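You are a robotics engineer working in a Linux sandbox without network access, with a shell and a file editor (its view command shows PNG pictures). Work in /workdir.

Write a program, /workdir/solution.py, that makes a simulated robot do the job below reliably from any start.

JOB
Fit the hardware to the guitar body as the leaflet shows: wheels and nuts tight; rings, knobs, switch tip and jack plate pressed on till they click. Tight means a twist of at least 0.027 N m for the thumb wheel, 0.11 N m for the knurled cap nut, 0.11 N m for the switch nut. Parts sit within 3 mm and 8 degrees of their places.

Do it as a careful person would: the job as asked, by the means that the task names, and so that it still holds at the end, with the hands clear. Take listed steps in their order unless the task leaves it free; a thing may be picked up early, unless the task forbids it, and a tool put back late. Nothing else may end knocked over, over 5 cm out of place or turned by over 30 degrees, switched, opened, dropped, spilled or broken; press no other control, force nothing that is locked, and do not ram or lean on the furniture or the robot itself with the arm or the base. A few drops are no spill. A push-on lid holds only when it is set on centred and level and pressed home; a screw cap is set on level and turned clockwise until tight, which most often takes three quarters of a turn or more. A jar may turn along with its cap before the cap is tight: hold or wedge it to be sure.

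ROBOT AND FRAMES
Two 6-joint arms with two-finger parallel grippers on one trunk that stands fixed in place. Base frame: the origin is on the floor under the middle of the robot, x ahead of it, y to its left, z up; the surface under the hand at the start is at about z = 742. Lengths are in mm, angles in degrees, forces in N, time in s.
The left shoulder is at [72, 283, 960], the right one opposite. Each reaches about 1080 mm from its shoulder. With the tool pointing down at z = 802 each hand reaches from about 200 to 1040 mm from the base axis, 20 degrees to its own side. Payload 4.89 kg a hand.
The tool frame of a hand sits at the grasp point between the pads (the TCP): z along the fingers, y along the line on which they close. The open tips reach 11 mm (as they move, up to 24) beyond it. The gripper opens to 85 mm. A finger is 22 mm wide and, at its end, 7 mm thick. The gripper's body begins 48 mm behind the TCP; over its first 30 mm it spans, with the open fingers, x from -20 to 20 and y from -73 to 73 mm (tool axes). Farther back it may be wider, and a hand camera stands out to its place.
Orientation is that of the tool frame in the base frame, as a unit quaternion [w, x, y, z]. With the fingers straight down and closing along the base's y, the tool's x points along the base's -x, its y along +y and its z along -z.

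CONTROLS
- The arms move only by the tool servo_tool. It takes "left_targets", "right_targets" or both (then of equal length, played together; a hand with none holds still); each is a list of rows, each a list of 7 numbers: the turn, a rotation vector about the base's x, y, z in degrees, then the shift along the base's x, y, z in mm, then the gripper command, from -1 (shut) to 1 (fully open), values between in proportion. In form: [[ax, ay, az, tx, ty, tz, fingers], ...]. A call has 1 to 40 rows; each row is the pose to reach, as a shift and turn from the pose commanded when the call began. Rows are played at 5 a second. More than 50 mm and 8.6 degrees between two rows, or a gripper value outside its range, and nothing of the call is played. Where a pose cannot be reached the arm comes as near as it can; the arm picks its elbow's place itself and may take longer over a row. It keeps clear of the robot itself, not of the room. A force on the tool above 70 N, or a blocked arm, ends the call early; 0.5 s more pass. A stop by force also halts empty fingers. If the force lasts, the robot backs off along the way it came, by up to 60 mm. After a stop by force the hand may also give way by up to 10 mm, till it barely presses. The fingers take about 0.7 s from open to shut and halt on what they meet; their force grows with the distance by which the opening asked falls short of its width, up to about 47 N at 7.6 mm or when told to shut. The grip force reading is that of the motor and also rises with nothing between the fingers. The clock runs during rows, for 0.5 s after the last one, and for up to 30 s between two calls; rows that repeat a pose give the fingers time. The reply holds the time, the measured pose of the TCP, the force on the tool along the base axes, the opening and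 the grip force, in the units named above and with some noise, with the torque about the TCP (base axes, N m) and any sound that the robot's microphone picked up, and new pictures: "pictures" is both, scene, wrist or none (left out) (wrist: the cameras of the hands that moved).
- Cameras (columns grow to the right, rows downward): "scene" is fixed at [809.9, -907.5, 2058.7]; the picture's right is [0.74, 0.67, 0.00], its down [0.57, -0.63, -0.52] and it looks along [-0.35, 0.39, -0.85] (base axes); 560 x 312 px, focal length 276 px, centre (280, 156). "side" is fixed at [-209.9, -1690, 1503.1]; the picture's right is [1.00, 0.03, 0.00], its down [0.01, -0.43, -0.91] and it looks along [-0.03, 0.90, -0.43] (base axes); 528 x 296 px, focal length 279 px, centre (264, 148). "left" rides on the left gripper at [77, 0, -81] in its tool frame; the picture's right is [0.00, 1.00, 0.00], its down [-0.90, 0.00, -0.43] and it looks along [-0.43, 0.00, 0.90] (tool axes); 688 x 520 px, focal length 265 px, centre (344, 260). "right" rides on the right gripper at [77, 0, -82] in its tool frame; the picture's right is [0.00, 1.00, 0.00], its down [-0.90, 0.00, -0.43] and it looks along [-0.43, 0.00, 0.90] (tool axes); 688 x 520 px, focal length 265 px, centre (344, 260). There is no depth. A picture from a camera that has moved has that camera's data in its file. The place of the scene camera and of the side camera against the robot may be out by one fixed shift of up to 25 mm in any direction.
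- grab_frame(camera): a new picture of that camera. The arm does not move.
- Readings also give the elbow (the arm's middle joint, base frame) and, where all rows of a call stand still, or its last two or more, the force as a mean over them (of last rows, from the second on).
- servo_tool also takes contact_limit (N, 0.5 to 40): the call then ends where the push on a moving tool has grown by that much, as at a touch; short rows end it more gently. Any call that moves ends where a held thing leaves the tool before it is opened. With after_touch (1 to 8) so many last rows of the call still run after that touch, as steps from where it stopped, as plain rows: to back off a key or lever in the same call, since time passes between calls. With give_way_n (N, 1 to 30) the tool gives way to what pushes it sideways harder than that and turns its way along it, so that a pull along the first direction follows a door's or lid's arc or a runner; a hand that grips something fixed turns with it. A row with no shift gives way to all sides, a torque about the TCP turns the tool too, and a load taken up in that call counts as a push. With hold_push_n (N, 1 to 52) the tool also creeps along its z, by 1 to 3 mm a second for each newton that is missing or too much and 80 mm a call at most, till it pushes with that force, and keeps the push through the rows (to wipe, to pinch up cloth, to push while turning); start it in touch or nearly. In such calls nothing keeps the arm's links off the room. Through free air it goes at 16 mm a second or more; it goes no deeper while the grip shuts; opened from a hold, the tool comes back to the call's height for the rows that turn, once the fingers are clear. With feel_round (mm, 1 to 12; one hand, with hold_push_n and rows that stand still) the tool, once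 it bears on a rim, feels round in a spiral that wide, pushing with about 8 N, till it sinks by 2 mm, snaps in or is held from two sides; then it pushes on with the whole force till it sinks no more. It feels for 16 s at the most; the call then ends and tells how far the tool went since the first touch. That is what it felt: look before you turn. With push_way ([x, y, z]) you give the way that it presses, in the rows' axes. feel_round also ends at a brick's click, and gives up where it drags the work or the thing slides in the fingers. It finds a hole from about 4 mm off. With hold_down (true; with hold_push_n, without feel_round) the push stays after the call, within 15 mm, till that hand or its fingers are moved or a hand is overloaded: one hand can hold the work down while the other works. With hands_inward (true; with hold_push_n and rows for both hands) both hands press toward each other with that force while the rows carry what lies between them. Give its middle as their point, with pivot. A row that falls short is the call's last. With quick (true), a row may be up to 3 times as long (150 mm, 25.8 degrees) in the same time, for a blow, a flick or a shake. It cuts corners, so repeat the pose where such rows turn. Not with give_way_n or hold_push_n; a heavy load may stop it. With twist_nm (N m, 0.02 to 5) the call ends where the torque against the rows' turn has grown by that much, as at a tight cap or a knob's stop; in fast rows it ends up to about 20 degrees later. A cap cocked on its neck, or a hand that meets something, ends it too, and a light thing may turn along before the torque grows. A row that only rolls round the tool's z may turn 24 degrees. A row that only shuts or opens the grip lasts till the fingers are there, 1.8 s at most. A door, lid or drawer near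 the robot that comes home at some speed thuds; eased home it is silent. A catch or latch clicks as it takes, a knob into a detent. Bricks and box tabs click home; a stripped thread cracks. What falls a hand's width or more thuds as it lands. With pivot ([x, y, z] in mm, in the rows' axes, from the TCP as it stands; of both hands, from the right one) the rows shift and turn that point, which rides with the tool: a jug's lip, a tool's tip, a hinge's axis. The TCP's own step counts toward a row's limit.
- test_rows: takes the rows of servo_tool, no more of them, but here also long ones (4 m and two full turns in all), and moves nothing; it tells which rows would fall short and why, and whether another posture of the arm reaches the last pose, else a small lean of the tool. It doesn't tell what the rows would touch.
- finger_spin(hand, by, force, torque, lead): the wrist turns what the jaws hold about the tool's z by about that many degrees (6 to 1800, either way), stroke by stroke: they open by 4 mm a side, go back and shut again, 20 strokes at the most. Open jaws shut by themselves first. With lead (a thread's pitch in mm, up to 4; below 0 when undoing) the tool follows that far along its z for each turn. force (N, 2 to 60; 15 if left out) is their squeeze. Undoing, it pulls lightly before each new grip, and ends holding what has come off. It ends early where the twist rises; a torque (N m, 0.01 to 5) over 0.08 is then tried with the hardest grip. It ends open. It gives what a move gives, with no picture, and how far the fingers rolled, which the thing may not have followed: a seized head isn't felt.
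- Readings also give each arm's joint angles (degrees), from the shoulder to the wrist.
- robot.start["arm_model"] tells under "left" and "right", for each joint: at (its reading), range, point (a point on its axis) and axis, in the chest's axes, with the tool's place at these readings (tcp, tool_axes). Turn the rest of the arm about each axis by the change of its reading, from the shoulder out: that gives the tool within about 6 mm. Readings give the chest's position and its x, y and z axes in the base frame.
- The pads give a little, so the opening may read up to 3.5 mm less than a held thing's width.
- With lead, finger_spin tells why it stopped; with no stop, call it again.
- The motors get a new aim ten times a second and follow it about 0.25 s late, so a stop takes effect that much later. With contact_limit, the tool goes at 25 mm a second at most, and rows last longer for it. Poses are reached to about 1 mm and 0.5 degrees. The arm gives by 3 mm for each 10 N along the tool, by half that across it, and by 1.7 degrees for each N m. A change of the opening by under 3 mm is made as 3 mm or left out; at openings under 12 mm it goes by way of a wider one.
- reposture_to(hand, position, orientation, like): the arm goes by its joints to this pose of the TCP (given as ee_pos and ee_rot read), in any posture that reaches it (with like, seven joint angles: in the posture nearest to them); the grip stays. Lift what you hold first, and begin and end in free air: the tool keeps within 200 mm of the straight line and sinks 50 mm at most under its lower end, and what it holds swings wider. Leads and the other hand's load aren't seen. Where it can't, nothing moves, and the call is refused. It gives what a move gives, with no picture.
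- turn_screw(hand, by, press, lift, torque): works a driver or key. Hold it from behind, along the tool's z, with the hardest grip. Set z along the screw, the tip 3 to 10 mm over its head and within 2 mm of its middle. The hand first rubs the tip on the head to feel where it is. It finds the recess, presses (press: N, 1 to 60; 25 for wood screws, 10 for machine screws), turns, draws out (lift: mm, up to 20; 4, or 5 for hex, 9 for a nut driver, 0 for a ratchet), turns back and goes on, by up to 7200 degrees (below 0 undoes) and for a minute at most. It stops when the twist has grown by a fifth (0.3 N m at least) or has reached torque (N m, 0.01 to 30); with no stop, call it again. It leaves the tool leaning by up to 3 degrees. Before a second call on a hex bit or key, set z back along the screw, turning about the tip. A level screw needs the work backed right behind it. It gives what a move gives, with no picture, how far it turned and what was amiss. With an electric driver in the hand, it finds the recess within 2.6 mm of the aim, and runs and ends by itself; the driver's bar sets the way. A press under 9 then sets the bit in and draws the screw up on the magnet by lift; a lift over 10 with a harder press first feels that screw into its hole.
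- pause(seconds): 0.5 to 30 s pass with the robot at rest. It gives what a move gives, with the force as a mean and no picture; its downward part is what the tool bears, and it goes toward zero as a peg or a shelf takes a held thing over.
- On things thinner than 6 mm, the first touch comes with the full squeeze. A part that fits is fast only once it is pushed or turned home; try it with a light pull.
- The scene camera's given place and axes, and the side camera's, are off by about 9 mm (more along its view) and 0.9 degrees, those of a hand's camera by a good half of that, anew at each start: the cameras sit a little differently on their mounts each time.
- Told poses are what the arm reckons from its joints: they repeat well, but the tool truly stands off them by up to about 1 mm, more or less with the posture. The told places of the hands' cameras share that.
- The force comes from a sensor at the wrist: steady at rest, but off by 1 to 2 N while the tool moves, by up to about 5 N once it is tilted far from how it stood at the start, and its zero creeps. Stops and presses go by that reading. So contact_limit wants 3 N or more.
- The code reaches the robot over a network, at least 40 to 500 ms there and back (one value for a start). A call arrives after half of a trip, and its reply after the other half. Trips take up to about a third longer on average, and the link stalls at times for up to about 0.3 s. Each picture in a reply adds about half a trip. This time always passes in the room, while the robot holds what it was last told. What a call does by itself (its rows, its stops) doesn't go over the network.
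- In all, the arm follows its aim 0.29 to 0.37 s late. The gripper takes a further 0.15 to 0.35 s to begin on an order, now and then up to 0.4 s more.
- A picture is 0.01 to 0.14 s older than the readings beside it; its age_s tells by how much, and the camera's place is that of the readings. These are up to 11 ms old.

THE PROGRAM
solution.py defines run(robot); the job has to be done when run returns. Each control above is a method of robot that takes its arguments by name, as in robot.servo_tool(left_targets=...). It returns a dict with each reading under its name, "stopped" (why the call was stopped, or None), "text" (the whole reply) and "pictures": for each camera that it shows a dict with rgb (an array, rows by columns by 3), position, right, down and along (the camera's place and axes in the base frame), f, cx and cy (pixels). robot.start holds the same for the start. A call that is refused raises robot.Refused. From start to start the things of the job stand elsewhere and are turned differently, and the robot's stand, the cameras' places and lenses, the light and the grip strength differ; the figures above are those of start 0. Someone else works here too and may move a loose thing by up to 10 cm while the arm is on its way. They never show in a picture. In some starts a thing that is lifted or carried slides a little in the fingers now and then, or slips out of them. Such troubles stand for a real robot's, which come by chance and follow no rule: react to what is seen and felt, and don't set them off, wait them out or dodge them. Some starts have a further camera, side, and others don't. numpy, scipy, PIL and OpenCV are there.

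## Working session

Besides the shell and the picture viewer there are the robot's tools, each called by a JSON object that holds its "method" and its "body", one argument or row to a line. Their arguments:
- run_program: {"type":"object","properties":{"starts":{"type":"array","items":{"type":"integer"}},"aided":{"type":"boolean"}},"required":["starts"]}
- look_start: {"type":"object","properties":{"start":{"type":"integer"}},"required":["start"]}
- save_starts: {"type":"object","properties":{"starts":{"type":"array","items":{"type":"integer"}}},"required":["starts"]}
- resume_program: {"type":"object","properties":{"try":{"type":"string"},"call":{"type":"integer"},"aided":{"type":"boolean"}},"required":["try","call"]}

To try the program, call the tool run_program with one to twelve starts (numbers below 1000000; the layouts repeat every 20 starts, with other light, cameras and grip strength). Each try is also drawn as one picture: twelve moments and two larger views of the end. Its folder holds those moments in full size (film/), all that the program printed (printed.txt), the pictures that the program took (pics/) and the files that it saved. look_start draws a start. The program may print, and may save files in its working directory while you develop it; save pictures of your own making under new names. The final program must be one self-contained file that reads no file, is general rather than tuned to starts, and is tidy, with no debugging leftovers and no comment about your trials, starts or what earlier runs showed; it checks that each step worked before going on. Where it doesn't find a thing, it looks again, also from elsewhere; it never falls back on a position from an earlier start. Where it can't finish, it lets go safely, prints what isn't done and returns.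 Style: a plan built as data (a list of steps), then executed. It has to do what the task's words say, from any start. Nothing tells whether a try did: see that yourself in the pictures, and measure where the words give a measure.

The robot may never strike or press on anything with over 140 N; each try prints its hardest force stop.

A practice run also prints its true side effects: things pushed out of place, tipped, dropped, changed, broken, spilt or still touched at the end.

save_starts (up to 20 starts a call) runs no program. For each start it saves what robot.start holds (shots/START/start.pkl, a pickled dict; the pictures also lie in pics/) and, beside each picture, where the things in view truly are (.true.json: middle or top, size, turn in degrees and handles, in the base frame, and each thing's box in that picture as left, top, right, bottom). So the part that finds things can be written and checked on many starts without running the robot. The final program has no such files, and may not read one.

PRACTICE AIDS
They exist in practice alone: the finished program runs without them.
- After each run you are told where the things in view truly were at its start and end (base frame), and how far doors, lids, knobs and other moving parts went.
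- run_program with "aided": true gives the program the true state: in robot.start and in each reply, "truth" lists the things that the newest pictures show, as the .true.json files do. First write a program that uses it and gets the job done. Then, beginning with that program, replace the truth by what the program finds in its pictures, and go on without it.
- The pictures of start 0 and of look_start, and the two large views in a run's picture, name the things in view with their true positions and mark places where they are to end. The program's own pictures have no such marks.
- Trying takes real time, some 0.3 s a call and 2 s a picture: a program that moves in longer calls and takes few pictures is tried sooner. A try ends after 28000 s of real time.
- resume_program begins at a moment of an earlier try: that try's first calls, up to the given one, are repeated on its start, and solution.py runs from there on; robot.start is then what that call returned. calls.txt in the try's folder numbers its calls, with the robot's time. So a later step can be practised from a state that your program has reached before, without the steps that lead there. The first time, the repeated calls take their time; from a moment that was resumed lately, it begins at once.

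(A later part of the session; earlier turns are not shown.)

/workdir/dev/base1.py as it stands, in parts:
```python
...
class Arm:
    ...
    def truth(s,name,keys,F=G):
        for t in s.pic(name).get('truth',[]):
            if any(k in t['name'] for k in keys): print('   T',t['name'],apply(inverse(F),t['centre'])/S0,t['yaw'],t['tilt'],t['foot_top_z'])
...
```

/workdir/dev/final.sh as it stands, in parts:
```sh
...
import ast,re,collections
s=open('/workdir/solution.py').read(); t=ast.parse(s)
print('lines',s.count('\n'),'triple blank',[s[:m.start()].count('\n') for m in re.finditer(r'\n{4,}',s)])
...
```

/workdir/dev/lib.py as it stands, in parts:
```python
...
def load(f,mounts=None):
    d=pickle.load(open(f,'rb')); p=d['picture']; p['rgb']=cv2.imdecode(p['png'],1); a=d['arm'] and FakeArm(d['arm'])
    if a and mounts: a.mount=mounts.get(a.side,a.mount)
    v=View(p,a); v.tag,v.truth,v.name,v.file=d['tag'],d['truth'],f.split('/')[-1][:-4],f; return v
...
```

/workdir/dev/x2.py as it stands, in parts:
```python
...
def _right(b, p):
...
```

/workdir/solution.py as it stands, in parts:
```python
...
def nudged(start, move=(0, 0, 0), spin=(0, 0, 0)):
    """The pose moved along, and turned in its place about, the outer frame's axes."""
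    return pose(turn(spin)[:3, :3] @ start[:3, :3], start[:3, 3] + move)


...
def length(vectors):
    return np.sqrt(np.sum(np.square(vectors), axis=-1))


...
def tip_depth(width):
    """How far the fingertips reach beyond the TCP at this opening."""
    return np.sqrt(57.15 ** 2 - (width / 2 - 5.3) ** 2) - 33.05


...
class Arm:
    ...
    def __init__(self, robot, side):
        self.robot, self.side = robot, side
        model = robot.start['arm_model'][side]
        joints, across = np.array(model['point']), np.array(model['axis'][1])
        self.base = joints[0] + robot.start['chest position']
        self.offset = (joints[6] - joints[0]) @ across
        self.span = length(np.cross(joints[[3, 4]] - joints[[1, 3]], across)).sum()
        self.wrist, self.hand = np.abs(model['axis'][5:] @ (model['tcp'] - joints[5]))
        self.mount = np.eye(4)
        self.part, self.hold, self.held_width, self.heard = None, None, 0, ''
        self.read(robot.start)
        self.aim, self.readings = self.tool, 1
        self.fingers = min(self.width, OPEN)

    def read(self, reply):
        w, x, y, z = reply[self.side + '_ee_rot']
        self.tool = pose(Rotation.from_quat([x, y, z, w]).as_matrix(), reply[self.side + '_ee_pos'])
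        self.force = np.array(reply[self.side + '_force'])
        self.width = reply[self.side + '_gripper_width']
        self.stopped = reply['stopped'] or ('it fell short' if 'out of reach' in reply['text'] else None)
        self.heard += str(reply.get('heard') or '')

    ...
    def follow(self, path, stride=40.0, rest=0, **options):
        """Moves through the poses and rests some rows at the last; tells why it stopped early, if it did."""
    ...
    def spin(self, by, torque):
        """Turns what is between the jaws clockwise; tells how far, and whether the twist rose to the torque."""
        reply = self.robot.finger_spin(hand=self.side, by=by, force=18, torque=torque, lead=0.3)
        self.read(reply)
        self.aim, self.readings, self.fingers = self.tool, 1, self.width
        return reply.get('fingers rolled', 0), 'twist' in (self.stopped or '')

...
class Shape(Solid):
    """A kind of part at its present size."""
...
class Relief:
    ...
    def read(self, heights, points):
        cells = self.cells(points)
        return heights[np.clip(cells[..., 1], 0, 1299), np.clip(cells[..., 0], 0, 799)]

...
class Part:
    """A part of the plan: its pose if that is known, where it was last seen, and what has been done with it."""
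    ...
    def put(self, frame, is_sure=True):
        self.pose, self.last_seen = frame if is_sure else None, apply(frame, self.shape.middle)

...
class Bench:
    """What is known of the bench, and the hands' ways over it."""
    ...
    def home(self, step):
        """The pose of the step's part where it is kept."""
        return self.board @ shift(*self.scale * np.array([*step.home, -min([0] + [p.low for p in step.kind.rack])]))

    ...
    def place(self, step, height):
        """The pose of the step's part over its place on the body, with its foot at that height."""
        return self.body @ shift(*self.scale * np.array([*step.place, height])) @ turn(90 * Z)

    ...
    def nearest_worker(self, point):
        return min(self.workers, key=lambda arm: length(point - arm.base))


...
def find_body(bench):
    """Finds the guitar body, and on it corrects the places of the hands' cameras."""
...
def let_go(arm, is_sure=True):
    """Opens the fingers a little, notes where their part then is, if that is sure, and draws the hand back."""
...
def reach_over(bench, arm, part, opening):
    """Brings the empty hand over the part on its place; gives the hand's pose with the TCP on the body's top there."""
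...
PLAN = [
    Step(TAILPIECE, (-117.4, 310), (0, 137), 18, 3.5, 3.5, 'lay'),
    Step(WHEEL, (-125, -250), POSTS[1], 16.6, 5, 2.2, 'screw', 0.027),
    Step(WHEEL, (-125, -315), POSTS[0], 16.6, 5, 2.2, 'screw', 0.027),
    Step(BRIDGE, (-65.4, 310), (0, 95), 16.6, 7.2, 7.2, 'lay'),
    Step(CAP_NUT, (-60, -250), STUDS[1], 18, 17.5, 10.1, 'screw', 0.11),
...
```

```bash
cd /workdir; cp solution.py /tmp/final_026.py; cp -r src /tmp/src_026; ls runs/026_start1104 runs/026_start1104/film | head -40; grep -n finger_spin runs/026_start1104/calls.txt | cut -c1-260; echo; grep -n finger_spin runs/026_start1107/calls.txt | cut -c1-260
```

```text
runs/026_start1104:
calls.txt
film
film.png
pics
printed.txt
solution.py

runs/026_start1104/film:
00_0s.png
01_37s.png
02_89s.png
03_159s.png
04_227s.png
05_399s.png
06_601s.png
07_992s.png
08_1312s.png
09_1624s.png
10_1915s.png
11_2186s.png
122:122 303.5 s finger_spin
124:124 347.2 s finger_spin
126:126 364.1 s finger_spin
128:128 377.8 s finger_spin
152:152 465.3 s finger_spin
154:154 508.7 s finger_spin
156:156 525.5 s finger_spin
158:158 539.7 s finger_spin
202:202 685.3 s finger_spin
204:204 741.4 s finger_spin
206:206 797.8 s finger_spin
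208:208 815.4 s finger_spin
210:210 829.2 s finger_spin
234:234 941.3 s finger_spin
237:237 991.8 s finger_spin
240:240 1062.4 s finger_spin
243:243 1080.9 s finger_spin
540:540 1807.3 s finger_spin
553:553 1870.6 s finger_spin
555:555 1914.6 s finger_spin
557:557 1931.8 s finger_spin
559:559 1945.9 s finger_spin

102:102 269.3 s finger_spin
104:104 320.7 s finger_spin
106:106 335.7 s finger_spin
131:131 419.8 s finger_spin
134:134 468.6 s finger_spin
137:137 487.4 s finger_spin
183:183 597.5 s finger_spin
189:189 663.9 s finger_spin
192:192 736.4 s finger_spin
194:194 794.0 s finger_spin
196:196 834.6 s finger_spin
198:198 850.2 s finger_spin
225:225 971.6 s finger_spin
228:228 1042.0 s finger_spin
230:230 1078.3 s finger_spin
233:233 1118.7 s finger_spin
236:236 1141.2 s finger_spin
238:238 1156.3 s finger_spin
467:467 1705.0 s finger_spin
469:469 1748.5 s finger_spin
483:483 1817.5 s finger_spin
485:485 1850.5 s finger_spin
488:488 1870.6 s finger_spin
```

View /workdir/runs/026_start1107/film.png

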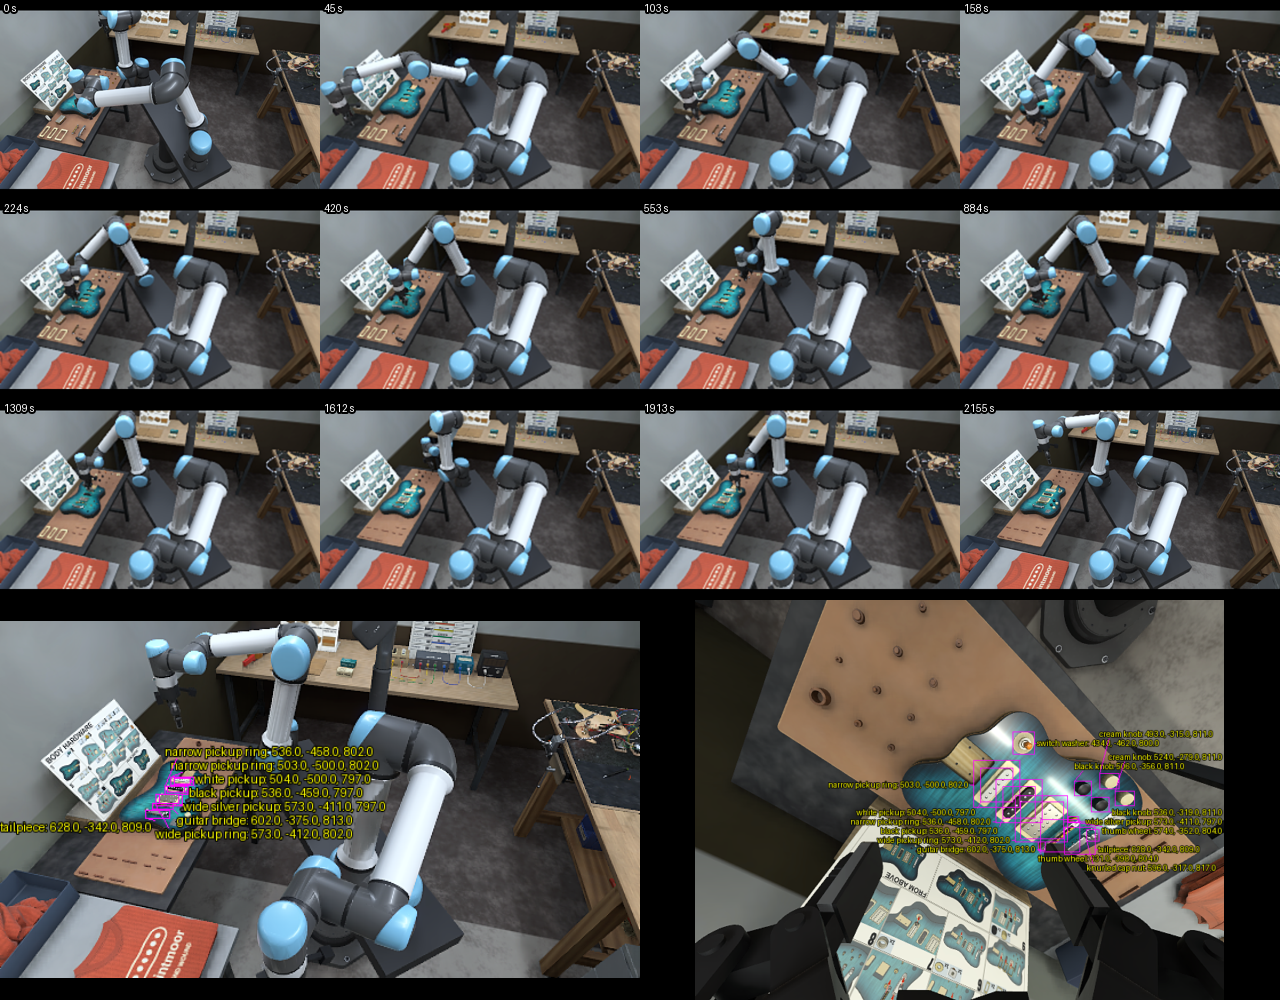

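```bash
cd /workdir; ls runs/026_start1107/pics | tail -8
```

```text
655_right.json
655_right.png
667_right.json
667_right.png
678_right.json
678_right.png
680_right.json
680_right.png
```

```bash
cd /workdir; python3 - <<'E'
import glob,cv2,numpy as np
tiles=[]
for s in [925,1100,1101,1102,1103,1104,1106,1107,1108,1109,1110,1111]:
    fs=sorted(glob.glob(f'runs/026_start{s}/pics/*_right.png')+glob.glob(f'runs/026_start{s}/pics/*_left.png'))
    im=cv2.imread(fs[-1]); im=im[20:420,100:600].copy()
    cv2.putText(im,str(s),(5,20),0,0.7,(0,255,255),2); tiles.append(im)
cv2.imwrite('/tmp/a.png',np.vstack([np.hstack(tiles[i:i+4]) for i in (0,4,8)]))
E
ls dev; cat dev/hook.py | head -70
```

```text
ba0.py
base0.py
base1.py
bm.py
build.sh
c1.py
cases.pkl
drops.py
e1.py
e2.py
e3.py
e4.py
e5.py
e6.py
e7.py
e8.py
e9.py
ed.py
final.sh
geo0.py
h1.py
hook.py
l.sh
lib.py
lo.py
m.sh
m0.npy
me1.py
me2.py
meas.py
mk.py
mont.py
o0.py
o1.py
q.py
rows907.py
s.py
st.py
t1.py
t10.py
t11.py
t12.py
t13.py
t14.py
t15.py
t16.py
t17.py
t18.py
t19.py
t2.py
t20.py
t21.py
t22.py
t23.py
t24.py
t25.py
t26.py
t27.py
t28.py
t29.py
t3.py
t30.py
t31.py
t4.py
t5.py
t6.py
t7.py
t8.py
t9.py
tab.py
tr.py
tw.py
tw2.py
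v.py
w.py
x1.py
x2.py


import ctypes; ctypes.CDLL('libc.so.6').mallopt(-3, 1 << 19)
import pickle as _pickle, time as _time
np.set_printoptions(precision=2, suppress=True, linewidth=200)
_LOG = open('log.txt', 'w'); _S = dict(views=0, calls=0, t=0.0, tag='', truth=[])
def note(kind, *a):
    if kind == 'read':
        arm, r = a; _S['t'] = r['time_s']
        extra = [l for l in r['text'].split('\n') if not l.startswith(('left_', 'right_', 'chest', 'time_s', 'left joints', 'right joints', 'truth', 'stops so far'))]
        print(f"  . {r['time_s']:.1f} {arm.side[0]}", arm.tool[:3, 3], turn_between(FINGERS_DOWN, arm.tool).round(1), 'F', arm.force, 'M', arm.moment, 'w', arm.width, r[arm.side + '_grip_force'], ' '.join(extra)[:300], file=_LOG, flush=True)
    elif kind == 'view':
        v, p = a; v.name = f"v{_S['views']:03d}"; _S['views'] += 1
        d = {k: x for k, x in p.items() if k != 'rgb'}; d['png'] = cv2.imencode('.png', v.rgb, [cv2.IMWRITE_PNG_COMPRESSION, 1])[1]
        _pickle.dump(dict(picture=d, tag=_S['tag'], state='bench' in _S and (_S['bench'].body, _S['bench'].board, _S['bench'].scale, [(p.pose, p.last_seen, p.fitted) for p in _S['bench'].parts], {a.side: a.mount for a in _S['bench'].workers}), truth=_S['truth'], arm=v.arm and dict(side=v.arm.side, tool=v.arm.tool, width=v.arm.width, mount=v.arm.mount)), open(v.name + '.pkl', 'wb'))
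        print('  .', v.name, 'call', _S['calls'], file=_LOG, flush=True)
    elif kind in ('inspect', 'examine', 'hold'):
        part, score, before, after, views, *more = a
        c = apply(after, part.shape.middle); ts = sorted(_S['truth'], key=lambda t: length(np.array(t.get('centre', (0, 0, 0))) - c))[:1]
        print(f"{_S['t']:.0f}s cpu{_time.process_time():.0f}", kind, part.name, [v.name for v in views], f'{score:.2f} d', (after - before)[:3, 3], f'lean {lean(after):.1f}', *more, *[(t['name'], t['centre'] - c.round(1), t['tilt']) for t in ts], file=_LOG, flush=True)
        _pickle.dump((kind, PLAN.index(part.step), _S['bench'].scale, score, before, after, [v.name for v in views], _S['bench'].body, _S['bench'].board), open('fits.pkl', 'ab'))
    else:
        print(f"{_S['t']:.0f}s cpu{_time.process_time():.0f}", kind, *[round(float(x), 3) if isinstance(x, (float, np.floating)) else x for x in a], file=_LOG, flush=True)
class _Robot:
    def __init__(s, r): s._r = r
    def __getattr__(s, k):
        f = getattr(s._r, k)
        if k in ('start', 'Refused'): return f
        def g(**kw):
            _S['calls'] += 1
            o = f(**kw)
            if k == 'grab_frame': _S['truth'] = o.get('truth') or []
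            return o
        return g
_init = Bench.__init__
def _init2(s, r): _init(s, r); _S['bench'] = s
Bench.__init__ = _init2
_run = run
def run(robot):
    _pickle.dump({k: v for k, v in robot.start.items() if k != 'pictures'}, open('start.pkl', 'wb'))
    import sys, io; out, sys.stdout = sys.stdout, io.StringIO()
    try: _run(_Robot(robot))
    finally: said, sys.stdout = sys.stdout.getvalue().splitlines(), out; print(len(said) - 1, 'troubles;', *[l[:90] for l in said if not l.startswith('Trying')])
    import resource; note('end', 'rss', resource.getrusage(0).ru_maxrss // 1000, 'views', _S['views'], 'calls', _S['calls'])
```

View /tmp/a.png

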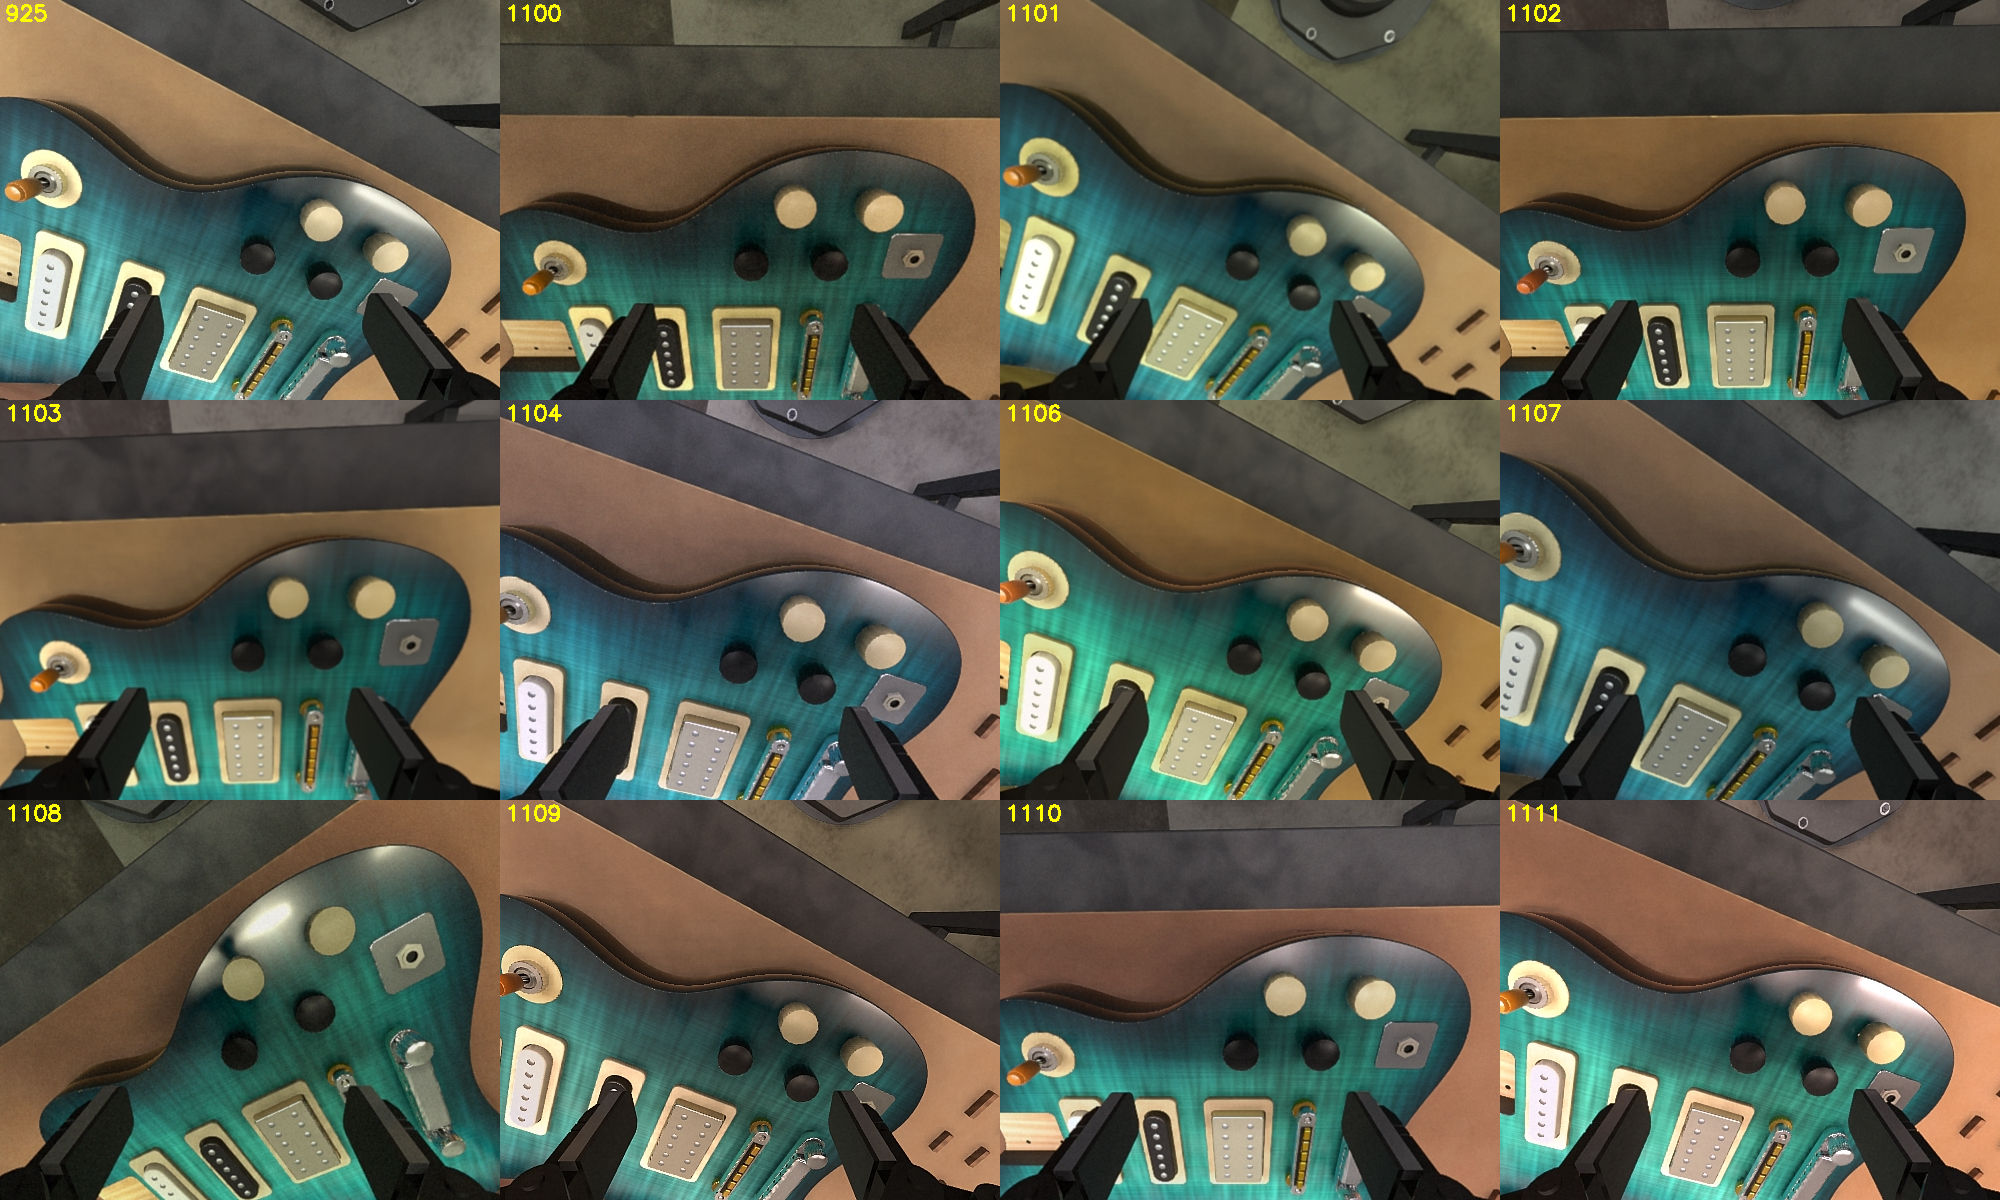

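```bash
cd /workdir; cmp solution.py /tmp/final_026.py && echo same; cp /tmp/final_026.py dev/final_026.py; cat src/65_locate.py | sed -n 1,90p; tail -3 runs/026_start1107/calls.txt; tail -3 runs/026_start1104/calls.txt; tail -2 runs/026_start1110/calls.txt; python3 -c "
import json,glob
f=sorted(glob.glob('shots/1003/pics/*.true.json'))[0]; d=json.load(open(f)); print(str(d)[:700])"
```

```text
same


# ---------------------------------------------------------------- looking for the body and the parts

BODY_STANCES = [(90, -135), (70, -45), (90, 0, 28), (90, 0, -28), (90, 45), (70, 135)]

# Where on the board the hand goes to look a zone over, and its roll there.
SIDE_ZONE = [(-110, 270, 0), (-110, 410, 0), (60, 340, 0), (210, 410, 0), (210, 310, -60)]
MIDDLE_ZONE = [(-150, 0, 0), (-130, 150, -45), (0, 200, -90), (110, 180, -120), (90, 30, -150)]
ZONES = [np.multiply(zone, (1, side, side)) for zone in (SIDE_ZONE, MIDDLE_ZONE) for side in (1, -1)]

SURE, LIKELY, FAINT = 0.42, 0.34, 0.25


def find_body(bench):
    """Finds the guitar body, and on it corrects the places of the hands' cameras."""
    arms = {arm.side: arm for arm in bench.arms}
    views = [View(picture, arms.get(name)) for name, picture in bench.robot.start['pictures'].items() if name != 'side']
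    for _ in range(3):
        bench.set_body(spot_body(views, (400, 0, 797), 1000, 7, range(0, 360, 5), [USUAL_SCALE])[1], USUAL_SCALE)
        views = []
        for arm in bench.arms:
            overview = bench.views(arm, apply(bench.body, (30, 0, 0)), [(190, 0)])
            if overview and not views:
                overview[0].remount(arm.mount, 30)
                bench.set_body(spot_body_again(bench, overview, np.arange(0.86, 1.1, 0.03)), USUAL_SCALE)
            if overview:
                views += overview + bench.views(arm, apply(bench.body, (-30, 40, 0)), BODY_STANCES)
        if views:
            body, scale, mounts, support = calibrate(views, bench.body)
            if support > 0.35:
                bench.set_body(body, scale)
                for side, mount in mounts.items():
                    arms[side].mount = mount
                    bench.workers.append(arms[side])
                return
        views = views[:1] + [View(bench.robot.grab_frame(camera='scene')['pictures']['scene'])]
    raise Trouble('the guitar body was not found')


def spot_body_again(bench, views, scales):
    return spot_body(views, bench.body[:3, 3], 260, 3, heading(bench.body) + np.arange(-12, 13, 1.5), scales)[1]


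def follow_body(bench, views):
    """Corrects the body's pose, since it slides easily, and with it those of the parts on it."""
    def refit(guess, relief):
        values, supports = align(BodyModel(bench.scale), views, lambda values, _: nudged(guess, values[:3], values[3:]),
                                 (3, 3, 0.3, 0.05, 0.05, 2), (6, 5, 4, 3, 2, 1.5, 1, 0.8), relief=relief)
        note('body', values, np.concatenate(supports).mean())  # dev
        return np.concatenate(supports).mean(), nudged(guess, values[:3], values[3:])

    fits = [refit(bench.body, bench.relief())]
    if fits[0][0] < 0.5:
        fits.append(refit(spot_body_again(bench, views, [bench.scale]), None))
    support, body = max(fits, key=lambda fit: fit[0])
    if support < 0.3:
        raise Trouble('the guitar body is not where it was')
    bench.body = body
    for part in bench.parts:
        if part.fitted:
            part.put(bench.place(part.step, part.step.seat))


def follow_board(bench, views):
    """Corrects the board's pose, and with it those of the parts on their racks."""
    def placing(values, _=None):
        return nudged(bench.board, values * (1, 1, 0), values * Z)

    racked = [part for part in bench.parts if bench.is_racked(part)]
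    values, _ = align(Solid([BOARD], bench.scale, 4), views, placing, (2, 2, 0.3), (4, 3, 2, 1.5, 1),
                      relief=bench.relief())
    bench.board = placing(values)
    for part in racked:
        part.put(pose(part.pose[:3, :3], bench.home(part.step)[:3, 3]))


def close_views(bench, arm, point, roll):
    return bench.views(arm, point, [(60, roll - np.copysign(90, roll)), (60, roll)])


def confirm(bench, part, views, good=FAINT, rivals=()):
    """Corrects the part's pose by close views of it, or forgets the pose if they show that it isn't there.

    A rival guess at the pose wins only if it fits clearly better.
    """
    def tested(guess, handicap):
        frame = shape.polish(views, relief, guess)
        return shape.score(views, relief, frame) - handicap - 0.02 * max(length((frame - guess)[:3, 3]) - 3, 0), frame

624 2152.3 s servo_tool
625 2152.4 s grab_frame
626 2155.0 s servo_tool
672 2181.9 s servo_tool
673 2181.9 s grab_frame
674 2186.1 s servo_tool
700 2458.1 s grab_frame
701 2462.8 s servo_tool
{'time_s': 0.0, 'things': [{'name': 'white pickup', 'centre': [992.0, 244.0, 748.0], 'size': [17.0, 65.0, 25.0], 'yaw': -89.0, 'tilt': 0, 'foot_top_z': [735.0, 761.0], 'box': [295, 350, 307, 384]}, {'name': 'black pickup', 'centre': [583.0, 227.0, 744.0], 'size': [17.0, 65.0, 25.0], 'yaw': -134.0, 'tilt': 90, 'foot_top_z': [735.0, 752.0], 'box': [243, 117, 295, 157]}, {'name': 'wide silver pickup', 'centre': [824.0, 218.0, 761.0], 'size': [35.0, 65.0, 25.0], 'yaw': -151.0, 'tilt': 0, 'foot_top_z': [748.0, 774.0], 'box': [254, 279, 300, 318]}, {'name': 'guitar bridge', 'centre': [712.0, 267.0, 760.0], 'size': [11.0, 79.0, 11.0], 'yaw': 4.0, 'tilt': 0, 'foot_top_z': [755.0, 765.0], 'box': [276
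```

{"method": "save_starts", "body": {
  "starts": [1104,1107,1110]
}}

```text
shots/1104: start.pkl, pics/000_scene.true.json, pics/000_right.true.json, pics/000_left.true.json, pics/000_side.true.json
shots/1107: start.pkl, pics/000_scene.true.json, pics/000_right.true.json, pics/000_left.true.json, pics/000_side.true.json
shots/1110: start.pkl, pics/000_scene.true.json, pics/000_right.true.json, pics/000_left.true.json, pics/000_side.true.json
```

```bash
cd /workdir; cat > dev/audit.py <<'E'


import pickle
class _R:
    def __init__(s, r):
        s._r, s.truth = r, {}
        s.start = dict(pickle.loads(_MODEL), **{k: v for k, v in r.start.items() if k != 'pictures'})
        s.start['pictures'] = {c: r.grab_frame(camera=c)['pictures'][c] for c in ('scene', 'right', 'left')}
    def __getattr__(s, k): return getattr(s._r, k)
    def grab_frame(s, **kw):
        o = s._r.grab_frame(**kw)
        for t in o.get('truth') or []: s.truth[t['name'], tuple(t.get('centre', ()))] = t
        return o
def run(robot):
    np.set_printoptions(precision=1, suppress=True)
    robot = _R(robot); bench = Bench(robot); find_body(bench)
    shapes = {kind.name: Shape(kind, bench.scale) for kind, *_ in PLAN}
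    bench.parts = [Part(step, shapes[step.kind.name], bench.home(step)) for step in PLAN]
    for p in bench.parts: p.put(bench.place(p.step, p.step.seat)); p.fitted = True
    out = []
    for p in bench.parts:
        t = min((t for t in robot.truth.values() if 'centre' in t and p.name.split()[-1] in t['name']), key=lambda t: length(t['centre'] - p.last_seen))
        d = t['centre'] - p.last_seen; out.append(f"{p.name} {length(d[:2]):.1f}/{d[2]:.1f}/{t['tilt']}")
    print('beside/above/tilt:', '; '.join(out))
    for p in bench.parts:
        if p.step.finish == 'screw':
            try:
                arm = bench.nearest_worker(p.last_seen); shape = p.shape
                tool = nudged(reach_over(bench, arm, p, shape.across + 8), (p.step.seat * bench.scale + shape.tips + tip_depth(shape.across)) * Z)
                arm.follow([tool], 2.5, contact_limit=6)
                print(p.name, 'rolled, twist reached:', arm.spin(200, 1.3 * p.step.twist)); let_go(arm)
            except Trouble as e: print(p.name, e)
E
python3 - <<'E'
import pickle
d=pickle.load(open('/workdir/shots/1107/start.pkl','rb'))
open('/workdir/solution.py','w').write(open('/workdir/dev/final_026.py').read()+'\n_MODEL = '+repr(pickle.dumps({k:d[k] for k in ('arm_model','chest position')}))+open('/workdir/dev/audit.py').read())
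E
python3 -m py_compile solution.py && cp solution.py /tmp/audit_build.py && echo ok
```

```text
ok
```

{"method": "resume_program", "body": {
  "try": "026_start1107",
  "call": 626,
  "aided": true
}}

```text
start 1107: the program crashed; ended at 2241 s after 48 calls; force stops 1, the hardest at 70 N; side effects: none; picture: runs/028_start1107/film.png
truly, at the start (base frame, mm): white pickup middle [856.0, -361.0, 766.0], turned -158.0 degrees; black pickup middle [674.0, -55.0, 771.0], turned 39.0 degrees; wide silver pickup middle [773.0, -300.0, 771.0], turned -46.0 degrees; guitar bridge middle [691.0, -166.0, 770.0], turned -39.0 degrees; tailpiece middle [650.0, -134.0, 771.0], turned -39.0 degrees; switch washer middle [218.0, -665.0, 765.0], turned -129.0 degrees; narrow pickup ring middle [886.0, -241.0, 767.0], turned -39.0 degrees; narrow pickup ring middle [839.0, -204.0, 767.0], turned -39.0 degrees; wide pickup ring middle [785.0, -161.0, 767.0], turned -39.0 degrees; thumb wheel middle [299.0, -564.0, 767.0], turned -129.0 degrees; knurled cap nut middle [349.0, -605.0, 772.0], turned -129.0 degrees; thumb wheel middle [258.0, -615.0, 767.0], turned -129.0 degrees; knurled cap nut middle [309.0, -655.0, 772.0], turned -129.0 degrees; black knob middle [400.0, -645.0, 772.0], turned -129.0 degrees; black knob middle [359.0, -695.0, 772.0], turned -129.0 degrees; cream knob middle [410.0, -735.0, 772.0], turned -129.0 degrees
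truly, at the end (base frame, mm): white pickup middle [504.0, -500.0, 797.0], turned -128.0 degrees; black pickup middle [536.0, -459.0, 797.0], turned 52.0 degrees; wide silver pickup middle [573.0, -411.0, 797.0], turned -128.0 degrees; guitar bridge middle [602.0, -375.0, 813.0], turned -128.0 degrees; tailpiece middle [628.0, -342.0, 809.0], turned -129.0 degrees; switch washer middle [434.0, -462.0, 800.0], turned -91.0 degrees; narrow pickup ring middle [503.0, -500.0, 802.0], turned -128.0 degrees; narrow pickup ring middle [536.0, -458.0, 802.0], turned -128.0 degrees; wide pickup ring middle [573.0, -412.0, 802.0], turned -128.0 degrees; thumb wheel middle [631.0, -398.0, 804.0], turned -124.0 degrees; knurled cap nut middle [660.0, -368.0, 817.0], turned -75.0 degrees; thumb wheel middle [574.0, -352.0, 804.0], turned -95.0 degrees; knurled cap nut middle [596.0, -317.0, 817.0], turned -44.0 degrees; black knob middle [536.0, -319.0, 811.0], turned -98.0 degrees; black knob middle [506.0, -356.0, 811.0], turned -99.0 degrees; cream knob middle [524.0, -279.0, 811.0], turned -98.0 degrees
Traceback (most recent call last):
  File "solution.py", line 1870, in run
    robot = _R(robot); bench = Bench(robot); find_body(bench)
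                                             ~~~~~~~~~^^^^^^^
  File "solution.py", line 1126, in find_body
    raise Trouble('the guitar body was not found')
<run_path>.Trouble: the guitar body was not found
```

```bash
cd /workdir; cp dev/final_026.py solution.py
```

```text
(no output)
```

```bash
cd /workdir; ls runs | tail -4; ls runs/028_start1107/pics | grep png; tail -50 runs/028_start1107/calls.txt | tr '\n' ';'; cat src/45_calibrate.py; python3 - <<'E'
import glob,cv2,numpy as np
fs=sorted(glob.glob('runs/028_start1107/pics/*.png'))[-30:]
t=[cv2.putText(cv2.resize(cv2.imread(f),(344,260)),f.split('/')[-1],(5,20),0,0.6,(0,255,255),2) for f in fs]
t+=[t[0]*0]*(-len(t)%5)
cv2.imwrite('/tmp/a.png',np.vstack([np.hstack(t[i:i+5]) for i in range(0,len(t),5)]))
E
```

```text
026_start1110
026_start1111
026_start925
028_start1107
683_scene.png
684_right.png
685_left.png
687_right.png
689_right.png
691_right.png
693_right.png
695_right.png
697_right.png
699_right.png
700_scene.png
702_right.png
704_right.png
706_right.png
708_right.png
710_right.png
712_right.png
714_right.png
715_scene.png
717_right.png
719_right.png
721_right.png
723_right.png
725_right.png
727_right.png
729_right.png
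730_scene.png
625 2152.4 s grab_frame;626 2155.0 s servo_tool;627 2155.1 s grab_frame;628 2155.2 s grab_frame;629 2155.4 s grab_frame;630 2157.9 s servo_tool;631 2158.0 s grab_frame;632 2163.5 s servo_tool;633 2163.6 s grab_frame;634 2167.2 s servo_tool;635 2167.3 s grab_frame;636 2170.6 s servo_tool;637 2170.7 s grab_frame;638 2173.6 s servo_tool;639 2173.7 s grab_frame;640 2176.9 s servo_tool;641 2177.0 s grab_frame;642 2180.7 s servo_tool;643 2180.8 s grab_frame;644 2182.6 s grab_frame;645 2187.2 s servo_tool;646 2187.3 s grab_frame;647 2192.5 s servo_tool;648 2192.6 s grab_frame;649 2196.3 s servo_tool;650 2196.4 s grab_frame;651 2199.7 s servo_tool;652 2199.8 s grab_frame;653 2202.6 s servo_tool;654 2202.7 s grab_frame;655 2206.0 s servo_tool;656 2206.1 s grab_frame;657 2209.7 s servo_tool;658 2209.8 s grab_frame;659 2211.5 s grab_frame;660 2216.1 s servo_tool;661 2216.2 s grab_frame;662 2221.5 s servo_tool;663 2221.6 s grab_frame;664 2225.2 s servo_tool;665 2225.3 s grab_frame;666 2228.6 s servo_tool;667 2228.7 s grab_frame;668 2231.5 s servo_tool;669 2231.7 s grab_frame;670 2234.9 s servo_tool;671 2235.1 s grab_frame;672 2238.7 s servo_tool;673 2238.8 s grab_frame;674 2240.9 s grab_frame;

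def calibrate(views, body):
    """From views all round the body: its pose, its scale, each camera's true seat, and how well all agrees."""
    sides = sorted({view.arm.side for view in views})
    mount_spread, arm_spread = [8, 8, 8, 1.5, 1.5, 1.5], [0.3, 0.3, 0.05, 0.03, 0.03, 0.1]
    spread = np.array([30, 30, 15, 0.03, 0.03, 10, 0.06] + (mount_spread + arm_spread) * len(sides))

    def errors(values, side):
        return values[7:].reshape(-1, 4, 3)[sides.index(side)]

    def mount(values, side):
        return nudged(np.eye(4), *errors(values, side)[:2])

    def placing(values, view):
        correction = view.camera @ inverse(view.told @ mount(values, view.arm.side))
        reckoned = nudged(body, *values[:6].reshape(2, 3) + errors(values, view.arm.side)[2:])
        return correction @ reckoned @ scaling(USUAL_SCALE + values[6])

    marks, spotted = body_loops()[0][::12], []
    for view in views:
        view.remount(np.eye(4), 25)
        _, frame, scale = spot_body([view], body[:3, 3], 260, 4, heading(body) + np.arange(-10, 11, 2.5),
                                    np.arange(0.8, 1.15, 0.04))
        pixels = view.project(apply(frame, scale * marks))
        spotted.append((view, pixels, sample(view.free, pixels)[:, None] / 15))

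    def misfits(values):
        gaps = [weight * (view.project(apply(placing(values, view), marks)) - pixels)
                for view, pixels, weight in spotted]
        return np.r_[np.ravel(gaps), values / spread]

    values = least_squares(misfits, np.zeros(len(spread)), x_scale=spread, loss='soft_l1', max_nfev=12).x
    note('coarse', values)  # dev
    for reaches in ((9, 9, 7, 7, 5, 5, 4, 3), (3, 2, 2, 1.5, 1.5, 1, 1, 0.8)):
        values, supports = align(BodyModel(), views, placing, spread, reaches, values)
        for view in views:
            view.remount(mount(values, view.arm.side))
    note('calibrated', values, np.array([support.mean() for support in supports]))  # dev
    return (nudged(body, values[:3], values[3:6]), USUAL_SCALE + values[6],
            {side: mount(values, side) for side in sides}, np.median([support.mean() for support in supports]))
```

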